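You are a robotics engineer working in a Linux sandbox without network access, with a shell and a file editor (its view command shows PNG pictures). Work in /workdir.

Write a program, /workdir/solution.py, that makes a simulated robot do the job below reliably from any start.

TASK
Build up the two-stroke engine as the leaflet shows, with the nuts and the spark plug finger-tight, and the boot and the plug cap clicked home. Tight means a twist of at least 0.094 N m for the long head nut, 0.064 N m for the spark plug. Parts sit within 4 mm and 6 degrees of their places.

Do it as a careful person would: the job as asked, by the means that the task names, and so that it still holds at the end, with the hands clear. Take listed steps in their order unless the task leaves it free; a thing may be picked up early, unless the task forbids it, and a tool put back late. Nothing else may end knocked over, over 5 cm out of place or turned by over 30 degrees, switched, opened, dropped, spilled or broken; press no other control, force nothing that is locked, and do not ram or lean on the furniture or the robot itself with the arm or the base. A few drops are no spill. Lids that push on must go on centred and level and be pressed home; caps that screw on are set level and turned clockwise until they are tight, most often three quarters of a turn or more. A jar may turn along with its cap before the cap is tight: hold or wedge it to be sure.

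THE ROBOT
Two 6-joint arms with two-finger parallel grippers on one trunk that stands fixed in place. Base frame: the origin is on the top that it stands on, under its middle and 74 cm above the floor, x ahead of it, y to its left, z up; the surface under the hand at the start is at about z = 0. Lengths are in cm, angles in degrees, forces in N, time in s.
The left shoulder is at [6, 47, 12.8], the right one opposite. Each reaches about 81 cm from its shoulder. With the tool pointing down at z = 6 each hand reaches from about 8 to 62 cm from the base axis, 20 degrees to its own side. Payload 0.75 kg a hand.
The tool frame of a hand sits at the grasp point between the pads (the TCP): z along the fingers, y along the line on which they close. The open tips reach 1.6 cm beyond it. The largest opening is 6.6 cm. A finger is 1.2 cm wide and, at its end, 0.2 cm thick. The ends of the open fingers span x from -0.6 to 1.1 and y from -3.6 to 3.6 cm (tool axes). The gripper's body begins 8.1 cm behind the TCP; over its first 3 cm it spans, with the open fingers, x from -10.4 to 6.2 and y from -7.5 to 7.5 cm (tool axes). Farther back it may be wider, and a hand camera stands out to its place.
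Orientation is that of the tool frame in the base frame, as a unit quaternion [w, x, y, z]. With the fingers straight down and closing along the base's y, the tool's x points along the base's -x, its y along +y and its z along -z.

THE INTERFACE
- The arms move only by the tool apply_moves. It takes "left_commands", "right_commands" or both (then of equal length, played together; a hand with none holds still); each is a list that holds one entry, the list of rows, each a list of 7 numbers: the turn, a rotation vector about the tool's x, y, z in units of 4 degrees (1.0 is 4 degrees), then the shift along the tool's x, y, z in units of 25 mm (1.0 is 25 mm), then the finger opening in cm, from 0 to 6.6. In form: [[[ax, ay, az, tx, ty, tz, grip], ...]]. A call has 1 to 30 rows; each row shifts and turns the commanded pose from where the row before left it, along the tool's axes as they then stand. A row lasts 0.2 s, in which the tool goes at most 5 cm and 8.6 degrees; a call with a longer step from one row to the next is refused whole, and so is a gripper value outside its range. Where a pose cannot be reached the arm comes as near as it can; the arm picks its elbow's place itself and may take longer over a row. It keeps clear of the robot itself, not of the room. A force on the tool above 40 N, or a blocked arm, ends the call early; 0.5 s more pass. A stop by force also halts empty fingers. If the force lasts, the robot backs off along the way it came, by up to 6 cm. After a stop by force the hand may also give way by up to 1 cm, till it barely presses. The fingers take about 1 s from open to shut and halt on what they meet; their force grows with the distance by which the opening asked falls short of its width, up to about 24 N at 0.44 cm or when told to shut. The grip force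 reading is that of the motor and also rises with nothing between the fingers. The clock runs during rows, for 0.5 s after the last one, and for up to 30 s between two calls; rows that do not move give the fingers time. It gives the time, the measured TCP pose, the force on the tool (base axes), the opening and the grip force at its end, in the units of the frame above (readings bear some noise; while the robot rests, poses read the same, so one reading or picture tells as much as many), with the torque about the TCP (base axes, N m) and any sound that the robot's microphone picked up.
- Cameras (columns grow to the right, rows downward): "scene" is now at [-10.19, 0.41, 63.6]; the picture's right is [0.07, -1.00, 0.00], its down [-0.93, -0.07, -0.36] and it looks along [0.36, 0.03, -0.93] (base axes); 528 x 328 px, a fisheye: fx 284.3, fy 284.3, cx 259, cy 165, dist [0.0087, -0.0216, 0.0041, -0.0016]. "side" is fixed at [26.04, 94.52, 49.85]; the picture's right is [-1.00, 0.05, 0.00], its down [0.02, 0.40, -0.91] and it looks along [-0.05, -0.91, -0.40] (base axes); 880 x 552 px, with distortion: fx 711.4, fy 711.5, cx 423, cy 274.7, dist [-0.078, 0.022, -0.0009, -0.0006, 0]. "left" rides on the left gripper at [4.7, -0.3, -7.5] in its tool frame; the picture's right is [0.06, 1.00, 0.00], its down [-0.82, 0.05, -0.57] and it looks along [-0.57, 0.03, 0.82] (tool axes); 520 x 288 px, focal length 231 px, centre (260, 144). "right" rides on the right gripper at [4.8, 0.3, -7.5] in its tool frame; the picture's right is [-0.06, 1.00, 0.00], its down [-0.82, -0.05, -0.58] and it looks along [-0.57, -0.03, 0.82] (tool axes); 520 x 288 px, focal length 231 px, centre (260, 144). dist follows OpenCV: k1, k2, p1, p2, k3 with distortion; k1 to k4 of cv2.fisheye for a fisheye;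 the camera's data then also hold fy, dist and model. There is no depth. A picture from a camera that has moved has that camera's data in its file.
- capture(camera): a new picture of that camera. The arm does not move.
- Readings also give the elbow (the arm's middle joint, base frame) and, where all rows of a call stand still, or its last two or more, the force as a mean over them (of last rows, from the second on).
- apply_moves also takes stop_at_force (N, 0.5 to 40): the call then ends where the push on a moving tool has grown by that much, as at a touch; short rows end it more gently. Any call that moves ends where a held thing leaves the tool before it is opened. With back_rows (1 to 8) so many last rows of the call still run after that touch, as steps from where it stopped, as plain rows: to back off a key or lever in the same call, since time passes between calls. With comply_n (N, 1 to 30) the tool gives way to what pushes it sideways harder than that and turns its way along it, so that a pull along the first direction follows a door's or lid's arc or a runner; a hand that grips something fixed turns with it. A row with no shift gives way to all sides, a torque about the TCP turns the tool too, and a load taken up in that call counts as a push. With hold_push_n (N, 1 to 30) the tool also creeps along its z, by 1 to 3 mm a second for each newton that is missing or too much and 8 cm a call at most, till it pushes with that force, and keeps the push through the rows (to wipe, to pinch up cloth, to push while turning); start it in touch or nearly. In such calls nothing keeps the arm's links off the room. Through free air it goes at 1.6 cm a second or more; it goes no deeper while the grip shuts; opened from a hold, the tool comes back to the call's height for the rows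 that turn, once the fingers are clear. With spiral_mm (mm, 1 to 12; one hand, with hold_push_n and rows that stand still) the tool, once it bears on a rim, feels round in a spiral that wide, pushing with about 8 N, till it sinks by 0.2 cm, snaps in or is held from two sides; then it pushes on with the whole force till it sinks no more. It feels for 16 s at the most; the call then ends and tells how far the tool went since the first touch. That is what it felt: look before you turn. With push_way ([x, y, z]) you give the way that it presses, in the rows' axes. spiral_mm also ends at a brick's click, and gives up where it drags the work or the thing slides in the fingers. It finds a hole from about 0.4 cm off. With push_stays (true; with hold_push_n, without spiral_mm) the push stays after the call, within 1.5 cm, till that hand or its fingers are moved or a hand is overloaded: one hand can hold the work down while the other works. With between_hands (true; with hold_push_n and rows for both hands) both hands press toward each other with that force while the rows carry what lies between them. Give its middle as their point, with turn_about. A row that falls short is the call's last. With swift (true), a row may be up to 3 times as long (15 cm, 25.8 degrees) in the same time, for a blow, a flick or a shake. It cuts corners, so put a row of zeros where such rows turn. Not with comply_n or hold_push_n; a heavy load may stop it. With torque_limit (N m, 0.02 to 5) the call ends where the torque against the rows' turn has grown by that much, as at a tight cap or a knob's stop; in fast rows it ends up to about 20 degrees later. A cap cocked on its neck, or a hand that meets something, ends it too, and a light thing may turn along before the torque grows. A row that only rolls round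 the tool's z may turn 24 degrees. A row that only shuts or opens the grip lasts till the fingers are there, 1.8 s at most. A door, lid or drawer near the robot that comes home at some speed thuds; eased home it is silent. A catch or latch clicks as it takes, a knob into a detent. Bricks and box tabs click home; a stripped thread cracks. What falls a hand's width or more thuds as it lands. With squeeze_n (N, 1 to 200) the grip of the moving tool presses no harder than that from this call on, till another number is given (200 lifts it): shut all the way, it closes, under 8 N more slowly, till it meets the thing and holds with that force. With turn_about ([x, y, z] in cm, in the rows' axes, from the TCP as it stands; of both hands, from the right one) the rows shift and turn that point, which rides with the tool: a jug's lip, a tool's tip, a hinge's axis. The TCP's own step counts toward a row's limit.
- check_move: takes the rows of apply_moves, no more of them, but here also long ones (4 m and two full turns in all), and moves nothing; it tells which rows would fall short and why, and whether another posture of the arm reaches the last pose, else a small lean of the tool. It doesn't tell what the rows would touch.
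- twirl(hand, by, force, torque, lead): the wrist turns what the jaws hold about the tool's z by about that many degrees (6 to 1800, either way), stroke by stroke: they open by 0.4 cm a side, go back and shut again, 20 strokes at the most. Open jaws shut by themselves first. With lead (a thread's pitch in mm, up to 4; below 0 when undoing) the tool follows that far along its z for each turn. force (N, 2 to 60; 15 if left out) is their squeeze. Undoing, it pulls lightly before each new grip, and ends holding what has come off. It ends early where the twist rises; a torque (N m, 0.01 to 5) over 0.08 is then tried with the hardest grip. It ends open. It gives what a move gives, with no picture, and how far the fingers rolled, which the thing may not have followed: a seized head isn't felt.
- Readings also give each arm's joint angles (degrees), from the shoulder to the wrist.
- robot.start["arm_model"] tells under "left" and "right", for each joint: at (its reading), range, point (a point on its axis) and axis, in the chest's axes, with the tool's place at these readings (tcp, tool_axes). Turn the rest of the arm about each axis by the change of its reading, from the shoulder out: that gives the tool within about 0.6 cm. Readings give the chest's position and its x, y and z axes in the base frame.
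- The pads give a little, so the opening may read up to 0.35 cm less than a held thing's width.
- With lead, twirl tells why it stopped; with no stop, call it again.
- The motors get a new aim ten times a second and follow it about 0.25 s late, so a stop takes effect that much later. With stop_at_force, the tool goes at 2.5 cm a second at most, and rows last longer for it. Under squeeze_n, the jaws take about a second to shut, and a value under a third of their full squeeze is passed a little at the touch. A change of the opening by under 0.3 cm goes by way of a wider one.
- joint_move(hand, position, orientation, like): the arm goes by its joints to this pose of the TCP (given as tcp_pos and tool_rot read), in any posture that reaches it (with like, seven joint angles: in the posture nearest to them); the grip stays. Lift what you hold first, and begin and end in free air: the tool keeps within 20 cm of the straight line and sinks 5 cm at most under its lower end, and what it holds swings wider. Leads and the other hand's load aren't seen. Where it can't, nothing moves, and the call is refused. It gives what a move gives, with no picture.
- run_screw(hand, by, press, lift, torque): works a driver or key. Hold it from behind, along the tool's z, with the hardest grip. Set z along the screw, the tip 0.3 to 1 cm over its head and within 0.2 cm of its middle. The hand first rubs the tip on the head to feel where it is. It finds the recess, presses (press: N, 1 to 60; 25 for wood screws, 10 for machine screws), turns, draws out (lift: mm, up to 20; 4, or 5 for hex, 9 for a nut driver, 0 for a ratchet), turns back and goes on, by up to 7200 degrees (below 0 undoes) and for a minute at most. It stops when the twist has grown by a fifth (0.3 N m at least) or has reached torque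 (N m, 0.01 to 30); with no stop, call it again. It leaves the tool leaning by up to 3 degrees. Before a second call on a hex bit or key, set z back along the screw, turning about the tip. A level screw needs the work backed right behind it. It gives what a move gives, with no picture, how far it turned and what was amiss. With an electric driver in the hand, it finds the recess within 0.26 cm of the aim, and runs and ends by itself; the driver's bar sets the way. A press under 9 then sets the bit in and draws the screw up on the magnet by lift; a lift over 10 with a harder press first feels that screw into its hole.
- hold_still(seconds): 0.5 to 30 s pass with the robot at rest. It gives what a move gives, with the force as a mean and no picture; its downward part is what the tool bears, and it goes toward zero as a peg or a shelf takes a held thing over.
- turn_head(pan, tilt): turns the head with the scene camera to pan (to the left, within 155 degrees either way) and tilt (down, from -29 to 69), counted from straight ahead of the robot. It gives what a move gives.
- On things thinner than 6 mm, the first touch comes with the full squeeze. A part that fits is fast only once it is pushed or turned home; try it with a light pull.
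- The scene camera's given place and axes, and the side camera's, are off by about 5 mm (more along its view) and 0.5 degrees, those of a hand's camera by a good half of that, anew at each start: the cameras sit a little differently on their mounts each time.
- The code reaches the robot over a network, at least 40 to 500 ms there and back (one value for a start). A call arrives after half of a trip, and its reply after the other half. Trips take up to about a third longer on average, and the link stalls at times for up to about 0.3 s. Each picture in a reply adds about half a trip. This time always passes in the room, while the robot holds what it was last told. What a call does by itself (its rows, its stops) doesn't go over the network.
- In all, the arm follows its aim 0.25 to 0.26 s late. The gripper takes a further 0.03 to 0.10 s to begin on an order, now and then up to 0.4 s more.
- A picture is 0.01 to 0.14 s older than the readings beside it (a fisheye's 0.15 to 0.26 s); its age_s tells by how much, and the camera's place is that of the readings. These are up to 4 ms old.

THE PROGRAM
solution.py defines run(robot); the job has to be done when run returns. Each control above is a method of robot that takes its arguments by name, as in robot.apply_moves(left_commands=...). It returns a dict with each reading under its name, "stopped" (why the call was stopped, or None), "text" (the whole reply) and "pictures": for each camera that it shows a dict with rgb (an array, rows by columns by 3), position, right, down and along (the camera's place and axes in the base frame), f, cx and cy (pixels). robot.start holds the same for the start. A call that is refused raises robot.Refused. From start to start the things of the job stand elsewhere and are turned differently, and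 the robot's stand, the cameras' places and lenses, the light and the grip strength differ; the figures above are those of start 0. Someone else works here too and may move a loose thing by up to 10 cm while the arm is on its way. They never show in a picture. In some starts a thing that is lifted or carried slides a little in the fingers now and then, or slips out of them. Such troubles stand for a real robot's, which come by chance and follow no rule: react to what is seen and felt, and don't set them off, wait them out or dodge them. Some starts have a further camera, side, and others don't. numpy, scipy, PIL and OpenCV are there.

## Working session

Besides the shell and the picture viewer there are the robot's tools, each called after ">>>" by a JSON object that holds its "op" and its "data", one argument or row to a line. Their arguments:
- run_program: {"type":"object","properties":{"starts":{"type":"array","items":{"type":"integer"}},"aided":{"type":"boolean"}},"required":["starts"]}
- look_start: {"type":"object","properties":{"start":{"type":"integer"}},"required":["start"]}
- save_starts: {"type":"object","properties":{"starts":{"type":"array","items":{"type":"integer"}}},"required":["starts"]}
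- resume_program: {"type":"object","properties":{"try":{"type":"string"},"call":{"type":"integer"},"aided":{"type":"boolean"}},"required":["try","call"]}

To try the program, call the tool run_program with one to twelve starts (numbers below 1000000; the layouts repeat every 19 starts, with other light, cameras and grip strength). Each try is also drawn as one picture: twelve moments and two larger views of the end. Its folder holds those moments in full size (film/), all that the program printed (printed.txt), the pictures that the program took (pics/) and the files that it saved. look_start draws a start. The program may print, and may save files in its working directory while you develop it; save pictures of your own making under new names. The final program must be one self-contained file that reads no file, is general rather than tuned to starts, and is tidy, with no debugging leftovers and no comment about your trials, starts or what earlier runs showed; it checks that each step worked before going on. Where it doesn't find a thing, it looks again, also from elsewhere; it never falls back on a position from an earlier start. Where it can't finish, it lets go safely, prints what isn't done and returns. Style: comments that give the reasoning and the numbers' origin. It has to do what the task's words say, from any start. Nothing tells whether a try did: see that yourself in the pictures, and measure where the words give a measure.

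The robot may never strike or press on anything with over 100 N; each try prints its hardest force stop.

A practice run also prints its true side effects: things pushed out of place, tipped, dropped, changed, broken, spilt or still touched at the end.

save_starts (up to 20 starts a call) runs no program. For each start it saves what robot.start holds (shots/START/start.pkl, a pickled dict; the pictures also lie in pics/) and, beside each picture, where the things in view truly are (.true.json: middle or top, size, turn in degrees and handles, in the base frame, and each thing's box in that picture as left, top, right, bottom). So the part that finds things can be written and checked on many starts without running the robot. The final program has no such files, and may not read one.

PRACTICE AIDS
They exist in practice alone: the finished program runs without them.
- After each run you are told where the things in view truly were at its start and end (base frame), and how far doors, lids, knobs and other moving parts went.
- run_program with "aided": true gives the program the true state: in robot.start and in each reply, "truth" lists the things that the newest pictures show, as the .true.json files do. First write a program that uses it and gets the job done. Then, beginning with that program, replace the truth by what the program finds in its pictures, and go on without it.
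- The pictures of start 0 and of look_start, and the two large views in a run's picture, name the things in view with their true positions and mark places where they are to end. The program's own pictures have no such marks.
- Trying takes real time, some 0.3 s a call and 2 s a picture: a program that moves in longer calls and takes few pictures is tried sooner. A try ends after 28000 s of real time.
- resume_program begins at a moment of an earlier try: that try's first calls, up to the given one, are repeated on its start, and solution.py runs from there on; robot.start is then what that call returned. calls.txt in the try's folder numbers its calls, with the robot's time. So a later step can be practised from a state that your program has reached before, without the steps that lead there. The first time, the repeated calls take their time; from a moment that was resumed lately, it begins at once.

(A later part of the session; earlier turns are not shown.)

```bash
cd /workdir; cat src/h_parts.py src/k_run.py
```

```text
# ======================================================================================
# Finding the parts: whatever differs in colour from the table and the mat is tried against
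# each part's silhouettes in each way that it can lie, and the best are fitted by their edges.
# ======================================================================================

def hue(rgb):
    """Colour without brightness. It is a logarithm, so a camera's colour cast only shifts it."""
    logs = np.log(np.asarray(rgb, np.float32) + 8)
    return logs - logs.mean(-1, keepdims=True)


# The things' hues, less that of grey.
PAINTS = {paint: np.float32([red, -red - blue, blue]) for paint, (red, blue) in {
    "grey": (0, 0), "blue": (-0.34, 0.37), "red": (0.74, -0.46), "green": (-0.17, -0.05), "copper": (0.42, -0.46),
    "brass": (0.25, -0.39), "wood": (0.2, -0.23), "mat": (-0.16, 0.07)}.items()}


@functools.cache
def ways_to_lie(name):
    """The distinct rotations, but for a turn about the vertical, in which a part can lie, each
    with the degrees that it takes to tip it over. Standing as in the engine comes first."""
    faces = []
    for normal, tip in sorted(SHAPES[name].faces(), key=lambda face: face[0][2] > -0.999):
        if tip > 3 and all(angle(turn(yaw * Z) @ normal, other) > 12 for other, _ in faces for yaw in KINDS[name].turns):
            faces.append((normal, tip))
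    return [(swing(normal, -Z), tip) for normal, tip in faces]


def lying(scene, shape, R, at):
    """The pose in which a shape turned by R has its middle over at and touches the mat or table."""
    T = pose(at, R) @ pose(-shape.middle)
    return raised(T, scene.floor(at) - place(T, shape.points)[:, 2].min())


class Finder:
    """Looks for parts in some views, where they show things that aren't known yet."""

    def __init__(self, scene, views):
        self.scene, self.views, self.hue, self.odd = scene, views, {}, {}
        self.doubts = []    # places that need a closer look, each with the part that was taken to be there
        for view in views:
            view.T = scene.bench.T @ view.on_bench
            self.odd[view] = np.ones(view.size[::-1], np.float32)
            for shape, T in view.fingers:
                self.odd[view] *= 1 - cv2.dilate(view.cover(shape, T), None, iterations=3)
        self.explain(HOLDERS, scene.bench.T)
        self.explain(MAST, np.eye(4))
        for arm in scene.arms:
            self.explain(ARM_BASE, pose(arm.shoulder * (1, 1, 0)))
        scattered = [t for t in scene.things if t.name in SCATTERED and not t.built_in]
        for thing in scene.things:
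            if thing not in (scene.bench, *scattered):
                self.explain(thing.shape, thing.T)
        for view in views:
            self.compare(view)
        for thing in scattered:
            # Where the bare table shows in place of a part, the part has been moved.
            pixels = np.concatenate([self.odd[v][v.cover(thing.shape, inv(v.T) @ thing.T) > 0] for v in views])
            if pixels.sum() < -0.6 * len(pixels) - 30:
                say('  gone',thing.name,pixels.mean())
                scene.things.remove(thing)
            else:
                self.explain(thing.shape, thing.T)

    def compare(self, view):
        """Rate each pixel: 1 where it is unlike the mat or table that it should show, -1 where it
        is like it, and 0 where there is no telling. Each picture gives its own usual colours."""
        rays = view.rays(np.stack(np.meshgrid(*map(np.arange, view.size)), -1)) @ view.on_bench[:3, :3].T
        low, high = (view.on_bench[:2, 3] + rays[..., :2] * (view.on_bench[2, 3] - z) / np.maximum(-rays[..., 2:], 1e-3)
                     for z in (0, MAT_HIGH[2]))
        on_mat = [((p > MAT_LOW[:2]) & (p < MAT_HIGH[:2])).all(-1) for p in (low, high)]
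        rgb = cv2.GaussianBlur(view.rgb.astype(np.float32), (0, 0), 0.7)
        hues, light, odd, cast = hue(rgb), rgb.mean(2), np.zeros_like(self.odd[view]), 0
        for paint, area in (("mat", on_mat[1]), ("wood", (np.abs(low) < TABLE).all(-1) & ~on_mat[0] & ~on_mat[1])):
            area = (cv2.erode(area.astype(np.uint8), None) > 0) & (self.odd[view] > 0)
            if area.sum() > 500:
                usual, bright = np.median(hues[area], 0), np.median(light[area])
                cast = usual - PAINTS[paint]
                away = length(hues[area] - usual) / length(PAINTS[paint])
                # Steel mirrors the colour of what it stands on, but darker than its surroundings.
                around = cv2.medianBlur(np.where(area, light, bright).astype(np.uint8), 41)[area] + 1.0
                # Wood grain and stains stray a third of the way to grey, and a fifth in brightness.
                odd[area] = np.max([(away - 0.5) / 0.2, (0.73 - light[area] / around) / 0.1,
                                    (0.35 - light[area] / bright) / 0.1], 0).clip(-1, 1)
        self.hue[view], self.odd[view] = (np.nonzero(odd > 0), hues[odd > 0] - cast), odd

    def explain(self, shape, T):
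        for view in self.views:
            self.odd[view] *= 1 - cv2.dilate(view.cover(shape, inv(view.T) @ T), None, iterations=2)

    def seeds(self, odd, radius, count):
        """Places where all views agree that there is something about so big."""
        spacing = 0.4
        p = table_points(self.scene, spacing)[0]
        shape, filled = (len(np.unique(p[:, 0])), -1), 0
        for height in (0, 0.7, 1.4):
            votes = np.zeros((2, len(p)))
            for view in self.views:
                Q = place(inv(view.T), p + height * Z)
                vote = sample(odd[view], view.project(Q))[:, 0] * (Q[:, 2] > 1) * np.minimum(1, 40 / length(Q))
                votes += vote.clip(0), -vote.clip(None, 0)
            filled = filled + np.clip((votes[0] - 1.5 * votes[1] - 0.6) / (votes.sum(0) + 0.5), 0, 1)
        filled = cv2.GaussianBlur(filled.reshape(shape), (0, 0), 0.35 * radius / spacing)
        peaks = (filled == cv2.dilate(filled, None, iterations=int(0.8 * radius / spacing) + 1)) & (filled > 0.15)
        return p[peaks.ravel()][np.argsort(-filled[peaks])[:count]]

    def best_views(self, at, radius):
        """Up to five views that show the place large and from different sides."""
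        points, merit, chosen = at + np.array([(x, y, 0.5) for x, y in ring(radius / 2, 8)]), {}, []
        for view in self.views:
            lines = sight_lines(self.scene, view, view.T, view.fingers, points, 90, 0.35)
            merit[view] = lines.any(1).mean() ** 2 / length(at - view.T[:3, 3])
        while len(chosen) < 5 and max(merit.values()) > 0.004:
            chosen.append(max(merit, key=merit.get))
            for view in merit:
                merit[view] *= min(1, 0.4 + angle(view.T[:3, 3] - at, chosen[-1].T[:3, 3] - at) / 40) * (view not in chosen)
        return chosen

    def silhouettes(self, name, odd, at, views):
        """Poses near at, for each way to lie and each turn, with the cm2 of odd pixels that each
        accounts for, less those of the usual ones that it would hide. The best come first."""
        shape, half, poses = SHAPES[name], 14, []
        # Only a look at its end tells which way up a nut stands; that is left till it is gripped.
        for R in (R for R, _ in ways_to_lie(name) if name != "nut" or R[2, 2] > -0.9):
            yaws = range(0, 360 // len(KINDS[name].turns) if abs(R[2, 2]) > 0.999 else 360, 15)
            poses += [lying(self.scene, shape, turn(yaw * Z) @ R, at) for yaw in yaws]
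        steps = np.linspace(-1, 1, 13) * (0.5 * shape.radius + 0.5)
        shifts = np.array([(x, y, self.scene.floor(at + (x, y, 0)) - self.scene.floor(at)) for x in steps for y in steps])
        areas, grid = 0, np.stack(np.meshgrid(*[np.arange(-half, half + 1)] * 2), -1).reshape(-1, 2)
        for view in views:
            # The silhouettes are drawn small, in cells of so many pixels.
            C, middle = inv(view.T), at + 0.6 * shape.radius * Z
            centre, Q = view.project(place(C, middle)), place(C, middle)
            cell = 1.25 * shape.radius / half * view.f[0] / Q[2]
            masks = np.zeros((len(poses), 2 * half + 1, 2 * half + 1), np.float32)
            for solid in shape.solids:
                corners = (view.project(np.array([place(C @ T, solid.points) for T in poses])) - centre) / cell + half
                for mask, points in zip(masks, np.int32(8 * corners)):
                    cv2.fillConvexPoly(mask, cv2.convexHull(points), 1, shift=3)
            windows = sample(cv2.GaussianBlur(odd[view], (0, 0), 0.4 * cell), view.project(place(C, middle + shifts))[:, None] + cell * grid)
            areas = areas + masks.reshape(len(poses), -1) @ windows[..., 0].T * (cell * length(Q) / view.f[0]) ** 2 / len(views)
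        return sorted(((area.max(), pose(shifts[area.argmax()]) @ T) for area, T in zip(areas, poses)), key=lambda entry: -entry[0])

    def fit(self, shape, T, views):
        """Fit a shape by its edges, starting from T. Returns the share of them found, and the pose."""
        scene, points = self.scene, place(T, shape.skin(0.5))
        others = [(t.shape, t.T) for t in scene.things if t is not scene.bench
                  and length(t.middle - T[:3, 3]) < 2 * t.shape.radius + 6] + [(HOLDERS, scene.bench.T)]
        # On the mat's edge, or against something else, a part may be tilted.
        uneven = np.ptp([scene.floor(points + d) for d in 0.8 * np.array([X, -X, Y, -Y])]) > 0 or any(
            cKDTree(place(To, other.skin(0.5))).query(points)[0].min() < 0.6 for other, To in others)
        doubt = spread(0.25 + 0.05 * shape.radius, 9 if uneven else 1.5, 0.5 if uneven else 0.1, 8)
        doubt = pivoted(doubt, T[:3, :3] @ shape.middle)
        rough, information = Outlines(views, shape, T, others, 70), np.linalg.inv(doubt)
        starts = search(lambda d, blur: rough.score(many_nudged(T, d), blur), doubt, 1200 if uneven else 400, 2, (2, 1.2, 0.7))
        fine = Outlines(views, shape, nudged(T, starts[0]), others, 250)
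        fits = [nudged(T, refine(fine, T, d, information, (2, 1.5))[0]) for d in starts]
        return max(((float(fine.score(fit, 0.7)), fit) for fit in fits), key=lambda entry: entry[0])

    def painted(self, view, paint):
        """The view's ratings, with the odd pixels of another paint counting against."""
        odd, (pixels, hues) = self.odd[view].copy(), self.hue[view]
        gaps = {other: length(hues - PAINTS[other]) for other in PAINTS}
        own = np.min([gaps[like] for like in ((paint, "wood", "mat") if paint == "grey" else (paint,))], 0)
        odd[pixels] *= np.where(own < np.min(list(gaps.values()), 0) + 0.1, 1, -0.3)
        return odd

    def best_pose(self, name, poses, views):
        """Fit the best two turns of each way to lie. Returns the best fit's merit and pose."""
        tried = []
        for area, T in poses:
            alike = [other for _, _, other in tried if angle(T[2, :3], other[2, :3]) < 10]
            if area > 0.7 * poses[0][0] and len(alike) < 2 + (name == "barrel") and len(tried) < 9 and all(
                    min(length(rotvec(other[:3, :3] @ turn(yaw * Z) @ T[:3, :3].T)) for yaw in KINDS[name].turns) > 35
                    and (T[2, 2] ** 2 > 0.5 or angle(T[:3, 2], other[:3, 2]) > 35) for other in alike):
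                score, fit = self.fit(SHAPES[name], T, views)
                # Parts are seldom upside down, and some look nearly the same that way.
                tried.append((score + 0.2 * (area / poses[0][0] - 1) + 0.05 * min(fit[2, 2], 0), fit, T))
        return max(tried, key=lambda entry: entry[0])[:2]

    def find(self, name, count):
        """Up to so many parts of that name, which are added to the scene."""
        shape, candidates, fits, things = SHAPES[name], [], [], []
        odd = {view: self.painted(view, shape.solids[0].paint) for view in self.views}
        usual = ConvexHull(shape.points).area / 4    # a convex body's mean silhouette
        for at in self.seeds(odd, shape.radius, count + 3):
            views = self.best_views(at, shape.radius)
            if len(views) > 1:
                candidates.append((self.silhouettes(name, odd, at, views), views))
        for poses, views in sorted(candidates, key=lambda entry: -entry[0][0][0]):
            fill = min(poses[0][0] / usual, 1)
            if fill > 0.15 and sum(merit > 0.3 + 0.3 * fill for merit, *_ in fits) < count:
                score, T = self.best_pose(name, poses, views)
                fits.append((score + 0.3 * fill * (score > 0.1), T, sum(length((v.T - T)[:3, 3]) < 27 for v in views) > 1))
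                say('  seed',name,place(T,shape.middle),'tilt',round(angle(T[:3,2],Z)),len(views),'fill %.2f score %.2f'%(fill,score),fits[-1][2])
        for merit, T, close in sorted(fits, key=lambda entry: -entry[0]):
            # Two things cannot be in one place.
            taken = any(t.shape.holds(place(inv(t.T) @ T, shape.middle)) for t in self.scene.things if t is not self.scene.bench)
            if len(things) < count and not taken:
                if merit > 0.3:
                    things.append(self.scene.add(name, shape, T, pivoted(spread(0.2, 3, 0.07, 4), T[:3, :3] @ shape.middle)))
                    self.explain(shape, T)
                # A clear find has a merit of 0.55 to 0.9; what doesn't stand upright is easily misread.
                if not close and (merit < 0.55 or T[2, 2] < 0.9):
                    self.doubts.append((place(T, shape.middle), things[-1] if merit > 0.3 else None))
        return things


def find_parts(scene, views, name=None):
    """Find those of the scattered parts that aren't known, and one of the given name, looking
    closer wherever there is doubt. Returns the views with the closer ones added."""
    for last in (False, False, False, True):
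        finder = Finder(scene, views)
        missing = Counter(SCATTERED) - Counter(t.name for t in scene.things)
        if name and not loose_parts(scene, name):
            missing[name] = max(missing[name], 1)
        for entry in missing.items():
            finder.find(*entry)
        if last or not finder.doubts:
            return views
        for at, _ in sorted(finder.doubts, key=lambda doubt: doubt[0][1]):
            views = survey(scene, at + np.c_[ring(1.5, 6), np.zeros(6)], views, 2, 18, 2)
        scene.things = [t for t in scene.things if t not in [thing for _, thing in finder.doubts]]


def loose_parts(scene, name):
    return [t for t in scene.things if t.name == name and not t.built_in]


def take_stock(scene):
    """Find the engine, calibrate both arms on it and find the parts."""
    for arm in scene.arms:
        arm.sync()
        arm.line(arm.parking, 4)
    views = [find_engine(scene)]
    # These are only expected; like all parts they are looked at before they are gripped.
    for name, at in HELD_READY:
        scene.add(name, SHAPES[name], scene.bench.T @ pose(at), spread(0.3, 0.5, 0.05, 2))
    for arm in scene.arms:
        views += calibrate(scene, arm)
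    scene.margin = 2.5
    points, free = table_points(scene, 3.0)
    find_parts(scene, survey(scene, points[free], views))


def seek(scene, name, near=None):
    """Look afresh for a part: round the place near first, then all over the table, at last from lower down."""
    (points, free), views = table_points(scene, 2.5), []
    for radius, distance, most in ((14, 30, 4), (np.inf, 33, 9), (np.inf, 23, 16))[near is None:]:
        around = free if near is None else free & (length((points - near)[:, :2]) < radius)
        views = survey(scene, points[around], views, 3, distance, most) if around.any() else views
        views = find_parts(scene, views, name) if views else views
        if loose_parts(scene, name):
            return
    raise Trouble("it is nowhere to be seen")


def make_out(scene, arm, part, slack, enough, earlier=()):
    """Look at a part from where the arm is and, if that doesn't bear it out, from two more sides
    than in the earlier views. Returns the view that does, or None."""
    rim = np.c_[ring(part.shape.high[0], 6), np.zeros(6)] + part.middle
    rim[:, 2] = place(part.T, part.shape.points)[:, 2].max() + 0.2
    wanted = {part: pivoted(slack, part.T[:3, :3] @ part.shape.middle)}
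    for view in itertools.chain([scene.look(arm, wanted)] if arm else [], tour(scene, rim, earlier, 2 + len(earlier), 20, 2, wanted)):
        say('  make_out',part.name,round(view.scores[part],2),part.middle,tru(part))
        if view.scores[part] > enough:
            return view
    return None


def find_stub(scene, barrel):
    """But for its exhaust stub the barrel looks the same turned half round. Look at the end where the
    stub should be and, failing that, at the other one, and leave the barrel's pose as fits best."""
    plain = 0.28    # where the stub is, a third to a half of its outline shows; the bare end gives next to none

    def stub_score():
        best = 0
        for view in tour(scene, place(barrel.T, [(x, -7, z) for x, z in ring(1, 6, 0, 2.3)]), (), 2, 22, 2, {barrel: None}):
            C = inv(view.T)
            outline = Outline(view, STUB, C @ barrel.T, view.fingers + [(t.shape, C @ t.T) for t in scene.things])
            best = max(best, outline.score(C @ barrel.T, 0.7) * (outline.weight.sum() > 60))
            say('  stub',[best],outline.weight.sum(),bearing(barrel.T[:,0]),tru(barrel))
            if best > plain:
                break
        return best
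    expected = stub_score()
    if expected <= plain:
        barrel.value = spun(barrel.T, 180)
        if stub_score() < expected + 0.1:
            barrel.value = spun(barrel.T, 180)


def right_way_round(view, nut):
    """A nut is open at one end only. If the view shows an end, see whether it has a dark hole
    in its middle, and turn the nut's pose round if that is not as believed."""
    line = unit(place(inv(nut.T), view.T[:3, 3]) - nut.shape.middle)
    if abs(line[2]) > 0.5:
        end = nut.shape.high[2] * (line[2] > 0)
        rings = [view.project(place(inv(view.T) @ nut.T, np.c_[ring(r), np.full(24, end)])) for r in (0.15, 0.48)]
        inner, outer = (np.median(sample(np.float32(view.rgb), uv)) for uv in rings)
        say('  nut end',line[2].round(2),inner,outer)
        if (inner < 0.7 * outer) == (line[2] > 0):
            nut.value = nut.T @ pose(2 * nut.shape.middle, turn(180 * X))


def look_into(scene, nut):
    """Look at one end of a lying nut, from as low and as straight on as an arm can."""
    rooms, looks = [Room(scene, arm, alone=True) for arm in scene.arms], 0
    for (aside, tilt), distance, end, room in itertools.product(
            ((0, 30), (20, 30), (-20, 30), (0, 15), (35, 35), (-35, 35), (0, -75)), (16, 23), (0, 180), rooms):
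        arm, T = room.arm, viewpoint(nut.middle, bearing(nut.T[:, 2]) + end + aside, tilt, distance)
        q = arm.joints(T)
        if (looks < 5 and leeway(q) > 3 and room.clearance(q[None], WIDE)[0] > 1.5
                and sight_lines(scene, arm.lens, T @ arm.mount.value, [], nut.middle[None], 30, 0).any()):
            view = scene.try_look(arm, T, {nut: pivoted(spread(0.3, 3, 0.1, 8), nut.T[:3, :3] @ nut.shape.middle)})
            say('  look_into',view and view.scores[nut],nut.middle,nut.T[:3,2],tru(nut))
            if view and view.scores[nut] > 0.25:
                return right_way_round(view, nut)
            looks += 1


# ======================================================================================
# The job, in the leaflet's order.
# ======================================================================================

STEPS = ([(name, (0, 0)) for name in ("reed block", "boot", "green gasket", "barrel", "copper gasket", "head")]
         + [(name, stud) for name in ("washer", "nut") for stud in STUDS] + [("spark plug", (0, 0)), ("plug cap", (0, 0))])


def recover(scene, part, seat):
    """After a mishap, find out whether the part is still held, and draw the working hand clear."""
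    scene.mishaps += 1
    reply = scene.robot.hold_still(seconds=1)
    for arm in scene.arms:
        arm.note(reply)
        if arm.dropped:
            # What slips out over its seat has most likely slid down onto it.
            T, part.built_in = part.T, over_seat(part, seat())
            arm.load = part.hand = None
            part.reset(spun(seat(), bearing(T[:, 0])) if part.built_in else T, spread(0.1, 1, 0.1, 3))
            if not part.built_in:
                scene.things.remove(part)
        if arm.load and part.clicked:
            part.built_in = True
            let_go(scene, part, spun(seat(), bearing(part.T[:, 0])), spread(0.06, 0.5, 0.05, 1), arm.width + 1)
        elif arm.load:
            way_out = (seat() - part.T)[2, 3] + KINDS[part.name].entry + 1.5 if over_seat(part, seat()) else 6 - part.middle[2]
            arm.line(raised(arm.tool(), max(way_out, 0)), 0.5, push=down(0))
        elif not scene.parked(arm):
            arm.jaws(max(arm.width + 1.2, arm.grip))
            if Room(scene, arm).clearance(arm.q[None], arm.grip)[0] < 1.5:
                arm.draw_back()


def build_in(scene, name, stud):
    """One step of the leaflet, tried up to eight times."""
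    kind, part, scene.mishaps = KINDS[name], None, 0
    base = next(t for t in scene.things if t.name == kind.on)

    def seat():
        # Nothing on the engine is tilted, so only the place is taken from the part below.
        return pose(place(base.T, np.add(kind.seat, (*stud, 0))), scene.crankcase.T[:3, :3])
    for attempt in range(8):
        try:
            # A part that lies on the table and has failed twice may have been misread, so it is sought afresh.
            afresh = attempt > 0 and attempt % 2 == 0
            if afresh and name in SCATTERED and part in scene.things and not part.hand and not over_seat(part, seat()):
                scene.things.remove(part)
            if part not in scene.things:
                if not loose_parts(scene, name):
                    seek(scene, name, part and part.middle)
                part = loose_parts(scene, name)[0]
            arm = None
            if not part.built_in:
                # A fresh grip often helps, but flat parts are hard to get off the table again.
                move = fetch(scene, part, seat(), afresh and part.shape.high[2] > 1)
                arm = move.arm
                Mating(scene, part, seat, move).run()
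            check_seated(scene, arm, part, seat)
            if kind.pitch:
                screw_home(scene, part, seat)
            return
        except Exception as trouble:    # also a refused call or a fit that breaks down: another try may do
            print(f"{name}: {trouble}")
            mishap(trouble)
            with contextlib.suppress(Trouble, scene.robot.Refused):
                recover(scene, part, seat)
    raise Trouble(f"the {name} could not be built in")


def clear_away(scene):
    """Set down whatever is still held, and take the hands out of the way."""
    for arm in sorted(scene.arms, key=scene.parked):
        with contextlib.suppress(Trouble, scene.robot.Refused):
            if arm.load:
                set_down(scene, arm.load, plan_move(scene, arm.load, scene.crankcase.T, regrip=True))
            scene.park(arm)


def run(robot):
    scene, steps = Scene(robot), list(STEPS)
    try:
        take_stock(scene)
        while steps:
            build_in(scene, *steps[0])
            del steps[0]
        print("The engine is built up.")
    except (Trouble, robot.Refused) as trouble:
        print(f"Stopped, because {trouble}. Not built in: {', '.join(name for name, _ in steps)}.")
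    if scene.crankcase:
        clear_away(scene)
```

```bash
cd /workdir; cat src/i_hands.py
```

```text
# ======================================================================================
# Choosing a grip. It must do both where the part lies and at its seat; if none does, the
# part is first set down in another way or place, and gripped anew.
# ======================================================================================

def grip_poses(height, closings, leans):
    """The tool in a part's frame, for each direction for the jaws to close in and each lean about it."""
    T = np.tile(pose(height * Z), (len(closings), len(leans), 1, 1))
    T[..., :3, :3] = about(Z, np.array(closings)[:, None] - 90) @ about(Y, np.array(leans)) @ DOWN
    return T.reshape(-1, 4, 4) @ pose(-PINCH)


def grips_on(part):
    """All grips on a part, and its width in each. On a round part one of them closes level."""
    level = bearing(np.cross(part.T[2, :3], Z))
    sets = [(grip_poses(height, np.array(closings) + level * (closings is ROUND), range(-180, 180, 5)), width)
            for height, width, closings in KINDS[part.name].grips]
    return np.vstack([grips for grips, _ in sets]), np.concatenate([np.full(len(grips), width) for grips, width in sets])


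def screwed(T, axis, degrees):
    """T turned clockwise about the vertical through the point axis."""
    return pose(axis, turn(-degrees * Z)) @ pose(-axis) @ T


def tips_lift(scene, T):
    """How far the tool must be raised for the closed fingertips to stay 2 mm over the mat or table."""
    tips = np.array([(x, y, 1.6) for x in (-0.11, 0.87) for y in (-0.5, 0.5)]) @ np.swapaxes(T[..., :3, :3], -1, -2)
    tips = tips + T[..., None, :3, 3]
    return np.maximum(scene.floor(tips) + 0.2 - tips[..., 2], 0).max(-1)


class Site:
    """Poses that a part may have at its seat or else on the table, and what it costs each arm to hold it
    in each of them by each grip. At first only reach counts; check() adds what the hand would come near."""

    def __init__(self, scene, rooms, part, poses, grips, widths, seated=False):
        self.rooms, self.part, self.poses, self.seated, kind = rooms, part, poses, seated, KINDS[part.name]
        upward = np.einsum("ni,gij->ngj", poses[:, 2, :3], grips[:, :3, :3])
        usable = (upward[..., 2] < (0.2 if seated else -0.4)) & (np.abs(upward[..., 1]) < 0.4)
        n, g = np.nonzero(usable)
        # With a round part many pairs of pose and grip come to the same; they share one entry.
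        marks = ((poses[n] @ grips[g]).reshape(-1, 16) @ scene.rng.normal(size=16)).round(10)
        _, first, entries = np.unique(marks, return_index=True, return_inverse=True)
        self.entry = np.full(usable.shape, -1)
        self.entry[n, g], n, g = entries, n[first], g[first]
        tools, upward, self.widths = poses[n] @ grips[g], upward[n, g], widths[g]
        if seated:
            # The camera looks along the part's axis at a lean of 29 degrees, which shows best where it
            # is sideways. A slim part should be seen a little from the side, too, to show its tilt.
            lean = np.degrees(np.arctan2(upward[:, 0], -upward[:, 2]))
            cost = np.abs(np.abs(lean - 29) - (15 if part.shape.slim else 4)) / 12
            cost += (np.maximum(np.abs(lean) - 60, 0) + np.maximum(np.abs(lean - 29) - 50, 0)) / 5
            low = raised(tools, kind.let_go)
            self.way = [low, backed(low, 3), raised(tools, kind.entry + 1.5), raised(tools, (kind.entry + kind.let_go) / 2)]
            self.way += [screwed(low, poses[0, :3, 3], share * FIRST_TURN) for share in (0.4, 0.75, 1.1) if kind.pitch]
        else:
            lift = tips_lift(scene, tools)
            tools[:, 2, 3] += lift
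            over_floor = (tools[:, 2, :3] @ HAND_CORNERS[:, :3].T - HAND_CORNERS[:, 3]).min(1) + tools[:, 2, 3] - scene.floor(tools[:, :3, 3])
            cost = np.where((lift < 0.56) & (over_floor > -0.1), 5 * lift + 8 * (lift > 0.3) + 6 * np.abs(upward[:, 1]), np.inf)
            self.way = [tools, backed(tools, 1), backed(tools, 3), backed(tools, 6), raised(tools, 5)]
        # After a mishap chance has a say, so that the next try is a different one.
        self.cost = np.full((2, len(tools) + 1), np.inf)
        for costs, arm in zip(self.cost, scene.arms):
            q = np.array([arm.joints(way) for way in self.way])
            spare = leeway(q).min(0) * (np.ptp(q, axis=0).max(-1) < 90)
            costs[:-1] = np.where(spare > 0.5, cost + 8 / np.clip(spare, 0.5, 20) + scene.mishaps * scene.rng.random(len(tools)), np.inf)
        self.openings = {}

    def costs(self, n=slice(None)):
        """By arm, pose and grip."""
        return self.cost[:, self.entry[n]]

    def check(self, a, n, g):
        """Add the cost of the narrowest gap for one arm, pose and grip. Returns the whole cost."""
        k, room = self.entry[n, g], self.rooms[a]
        if (a, k) not in self.openings:
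            tools = np.array([way[k] for way in self.way])
            q = room.arm.joints(tools)

            def gap(opening, slim):
                hand = hand_at(opening)
                own = [self.part.shape.tree.query(place(inv(self.poses[n]) @ T, hand[:, :3]), distance_upper_bound=1.2)[0] - slim * hand[:, 3]
                       for T in ([raised(tools[0], -KINDS[self.part.name].let_go)] if self.seated else tools[:3])]
                # The part itself and its seat are known more exactly than the rest.
                return round(min(np.min(own) + 0.3, room.clearance(q, opening, enough=0.6, slim=slim).min() + 0.2 * self.seated, 0.6), 1)
            openings = np.unique(np.minimum(self.widths[k] + np.array((0.8, 1.3) if self.seated else (0.7, 1.2, 2.4)), WIDE))
            # In a tight spot the hand may do with less than its usual allowance, at a price.
            for slim, price in ((1, 0), (0.4, 10)):
                widest, self.openings[a, k] = max((gap(opening, slim), opening) for opening in openings)
                if widest > 0.05:
                    break
            self.cost[a, k] += price + 8 * (0.6 - widest) if widest > 0.05 else np.inf
        return self.cost[a, k]

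    def opening(self, a, n, g):
        return self.openings[a, self.entry[n, g]]


def resting_places(scene, room, part):
    """Poses in which the part lies firmly on level, free spots, and a cost for how easily each tips."""
    (p, free), foot = table_points(scene, 2.0), min(part.shape.radius + 1, 5)
    free &= np.ptp([scene.floor(p + d) for d in foot * np.array([X, -X, Y, -Y])], axis=0) == 0
    gaps = room.tree.query(p + Z)[0] * free * (np.abs(p[:, :2] - (30, 0)) < (18, 48)).all(1)
    order = np.argsort(3 * scene.rng.random(len(p)) - np.minimum(gaps, foot + 8))
    spots = thinned(p[order[gaps[order] > foot]] * (1, 1, 0), 18)[:9]
    # Of the sides that look the same, the one that is away from the hand comes to lie below.
    below, turns = part.value[2, :3] if part.hand else -part.T[2, :3], KINDS[part.name].turns
    ways = [(min((R @ turn(yaw * Z) for yaw in (ROUND if turns is HEX else turns)), key=lambda R: R[2] @ below), tip)
            for R, tip in ways_to_lie(part.name) if (tip > 7 or part.shape.slim and abs(R[2, 2]) < 0.2) and R[2, 2] > -0.9]
    options = [(lying(scene, part.shape, turn(yaw * Z) @ R, at), 20 / tip) for R, tip in ways for yaw in range(0, 360, 30) for at in spots]
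    options = [(T, cost) for T, cost in options if room.tree.query(place(T, part.shape.skin(1.0)))[0].min() > 1.2]
    return np.reshape([T for T, _ in options], (-1, 4, 4)), np.array([cost for _, cost in options])


@dataclass
class Move:
    arm: Arm
    grip: np.ndarray    # the tool in the part's frame
    width: float
    goal: np.ndarray    # the part's pose at the end
    final: bool         # whether that is its seat
    take: float         # the jaws' openings before and after
    leave: float


def plan_move(scene, part, seat, regrip=False):
    """The best next move for a part that lies somewhere or is held. With regrip it is to be set down."""
    kind, rooms = KINDS[part.name], [Room(scene, arm, [part], True) for arm in scene.arms]
    site = functools.partial(Site, scene, rooms, part)
    ends = np.array([spun(seat, yaw) for yaw in (ROUND if kind.pitch else kind.turns)])
    grips, widths = (inv(part.value)[None], np.array([part.hand.width])) if part.hand else grips_on(part)
    here = None if part.hand else site(part.T[None], grips, widths)
    holding = np.where([arm is part.hand for arm in scene.arms], 0, np.inf)[:, None, None]

    def cheapest(there, after, check_after):
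        """The cost and move from here to there. after() gives what each pose costs from there on, and
        check_after checks this for one pose. Only what looks cheapest so far gets checked."""
        best, patience = (np.inf, None), 600
        while patience > 0:
            total = (here.costs() if here else holding) + there.costs() + after()[:, None]
            a, n, g = np.unravel_index(total.argmin(), total.shape)
            if total[a, n, g] >= best[0] - 0.4:
                break
            cost = here.check(a, 0, g) if here else 0
            cost += there.check(a, n, g) if cost < np.inf else 0
            cost += check_after(n) if cost < np.inf else 0
            if cost < best[0]:
                best = cost, Move(scene.arms[a], grips[g], widths[g], there.poses[n], there.seated,
                                  here and here.opening(a, 0, g), there.opening(a, n, g))
            patience -= 8 if best[1] else 1
        return best
    end = site(ends, grips, widths, True)
    options = [] if regrip else [cheapest(end, lambda: np.zeros(len(ends)), lambda n: 0)]
    poses, unsteady = resting_places(scene, rooms[0], part) if regrip or options[0][0] > 12 else ((), ())
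    if len(poses):
        stage = again = site(poses, grips, widths)
        if part.hand:
            again, end = site(poses, *grips_on(part)), site(ends, *grips_on(part), True)
        # Where even the next grip would not reach the seat, it is best to get the part more upright.
        detour = 30 + np.degrees(np.arccos(poses[:, 2, 2].clip(-1, 1))) / 6

        def after():
            return np.minimum((again.costs() + end.costs().min(1, keepdims=True)).min((0, 2)), detour) + unsteady + 6

        def check_after(n):
            for _ in range(12):
                finish = end.costs()
                second = again.costs(n) + finish.min(1)
                a, g = np.unravel_index(second.argmin(), second.shape)
                cost = again.check(a, n, g) + end.check(a, finish[a, :, g].argmin(), g) if second[a, g] < detour[n] else np.inf
                if cost < second[a, g] + 3 or second[a, g] >= detour[n]:
                    break
            return min(cost, detour[n]) + unsteady[n] + 6
        options.append(cheapest(stage, after, check_after))
    move = min(options, key=lambda option: option[0], default=(0, None))[1]
    if move is None:
        raise Trouble("no grip can be found")
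    say('plan',part.name,move.arm.side,np.array([o[0] for o in options]),'lean %.0f'%np.degrees(np.arctan2(move.grip[2,0],-move.grip[2,2])),'final',move.final,np.array([move.take or 0,move.leave]),'' if move.final else (move.goal[:3,3],round(angle(move.goal[:3,2],Z))))
    return move


# ======================================================================================
# Picking a part up and setting it down.
# ======================================================================================

def approach(scene, part, move):
    """Bring the open hand close over the part, looking twice. False if the part turns out to lie
    differently, so that the grip must be chosen anew."""
    arm, planned, slack = move.arm, part.T @ move.grip, spread(0.6, 3, 0.1, 10)
    if part.shape.slim and abs(part.T[2, 2]) > 0.96 and part.middle[2] < 6:
        # From above the tilt is easily misread, but so slim a part stands quite upright or not at all.
        upright = swing(part.T[:3, 2], np.sign(part.T[2, 2]) * Z) @ part.T[:3, :3]
        part.reset(pose(part.middle, upright) @ pose(-part.shape.middle), spread(0.2, 0.2, 0.1, 4))
        slack = spread(0.6, 0.2, 0.1, 10)
    scene.go(arm, backed(planned, 6), move.take)
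    for last in (False, True):
        q = arm.q
        # From so close a part shows 45 % or more of its outline, and an empty place under 30 %.
        view = make_out(scene, arm, part, slack, 0.15 if part.made_sure else 0.35)
        if view is None:
            scene.things.remove(part)
            raise Trouble("it is not where it was")
        if part.name == "nut" and last:
            right_way_round(view, part)
        change = offset(part.T @ move.grip, planned)
        if travel(q, arm.q) > 1 or length(change[:3]) > 0.6 or length(change[3:]) > 7:
            part.made_sure = True
            return False
        if not last:
            arm.line(backed(part.T @ move.grip, 2), 1.2)
    return True


def pick(scene, part, move, height):
    """Close the hand that stands over the part on it, and lift it by height."""
    arm, T = move.arm, part.T @ move.grip
    T, part.made_sure = raised(T, tips_lift(scene, T)), False
    arm.line(raised(T, 0.3), 0.7)
    arm.settle(T, PINCH, (0.08, 0.08, 0.06 if part.shape.high[2] < 1 else 0.12, 1, 1, 1))
    if place(part.T, part.shape.points)[:, 2].max() < scene.floor(part.middle) + 0.6:
        # A flat part on the table can only be had with the fingertips on the table.
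        arm.line(raised(T, -0.4), 0.3, push=down(1))
    arm.grip = 0
    arm.send([arm.aim] * 3)
    say('  width',arm.width,arm.reply[arm.side+'_grasp_force'],'of',move.width,arm.gap(T,PINCH))
    # The pads give by up to 0.35 cm.
    if not -0.4 < arm.width - move.width < 0.25:
        raise Trouble(f"the jaws closed to {arm.width} cm")
    # The jaws have centred the part and turned it square to the pads.
    held = inv(arm.tool()) @ part.T
    pinch = held @ move.grip @ pose(PINCH)
    held = pose(pinch[:3, 3] * (1, 0, 1), swing(pinch[:3, 1], Y)) @ pose(-pinch[:3, 3]) @ held
    if part.name == "reed block" and abs(part.T[2, 2]) > 0.9 and (arm.width > 4.39) != (move.width > 4.39):
        # Standing, it hides its wedge, and only the flange's sides of 4.3 and 4.5 cm tell which way it runs.
        say('  quarter turn')
        held = spun(held, 90)
    part.reset(held, pivoted(np.diag([0.08, 0.03, 0.08, 0.8, 1.5, 0.8]) ** 2, PINCH - held[:3, 3]))
    part.hand, part.clicked, part.hung, arm.load = arm, False, None, part
    arm.line(raised(arm.tool(), height), 0.8)
    watch(scene, part)


def watch(scene, part):
    """Look at the held part, which tells whether it has slid in the fingers. Returns its score."""
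    score = scene.look(part.hand).scores[part]
    say('  in hand',round(score,2),part.middle,round(angle(part.T[:3,2],Z),1),tru(part),'w',part.hand.width)
    return score


def let_go(scene, part, T, doubt, opening):
    """Ease off, open the jaws and draw back. The part is expected to end at T."""
    arm = part.hand
    arm.follow([arm.q], push=down(0))
    arm.load, arm.grip, part.hand = None, opening, None
    part.reset(T, pivoted(doubt, T[:3, :3] @ part.shape.middle))
    arm.follow([arm.q], push=down(0))
    arm.draw_back()


def set_down(scene, part, move):
    """Put the held part on the table, pressing just enough to be sure that it is there."""
    arm = part.hand

    def tool(height):
        T = move.goal @ inv(part.value)
        return raised(T, tips_lift(scene, T) + height)
    scene.go(arm, tool(4), speed=3)
    watch(scene, part)
    arm.line(tool(0.6), 0.7)
    arm.settle(tool(0.5), PINCH, (0.4, 0.4, 0.2, 1, 1, 3), 3)
    arm.line(tool(-0.25), 0.25, push=down(1))
    let_go(scene, part, pose((part.T - move.goal)[:3, 3] * (1, 1, 0)) @ move.goal, spread(0.2, 2, 0.1, 3), move.leave)
    v=scene.look(arm, {part: pivoted(spread(0.5, 3, 0.2, 8), part.T[:3, :3] @ part.shape.middle)})
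    say('  set down',round(v.scores[part],2),part.middle,round(angle(part.T[:3,2],Z),1),tru(part,4))


def over_seat(part, seat):
    return length((part.T - seat)[:2, 3]) < 2.5 and (part.T - seat)[2, 3] > -1.5


def fetch(scene, part, seat, regrip):
    """Get the part into a hand by a grip that will do at its seat. Returns that last move."""
    if part.name == "nut" and not part.hand and abs(part.T[2, 2]) < 0.7:
        look_into(scene, part)
    if part.name == "barrel" and not part.hand:
        find_stub(scene, part)
    for _ in range(12):
        regrip = regrip and part.hand is not None
        move = plan_move(scene, part, seat, regrip)
        if part.hand and move.final:
            return move
        if part.hand:
            set_down(scene, part, move)
        elif approach(scene, part, move):
            # A part that sits badly at its seat has to come off the studs again.
            pick(scene, part, move, max((seat - part.T)[2, 3] + KINDS[part.name].entry + 1.5, 1) if over_seat(part, seat) else 5)
    raise Trouble("it cannot be got into a useful grip")
```

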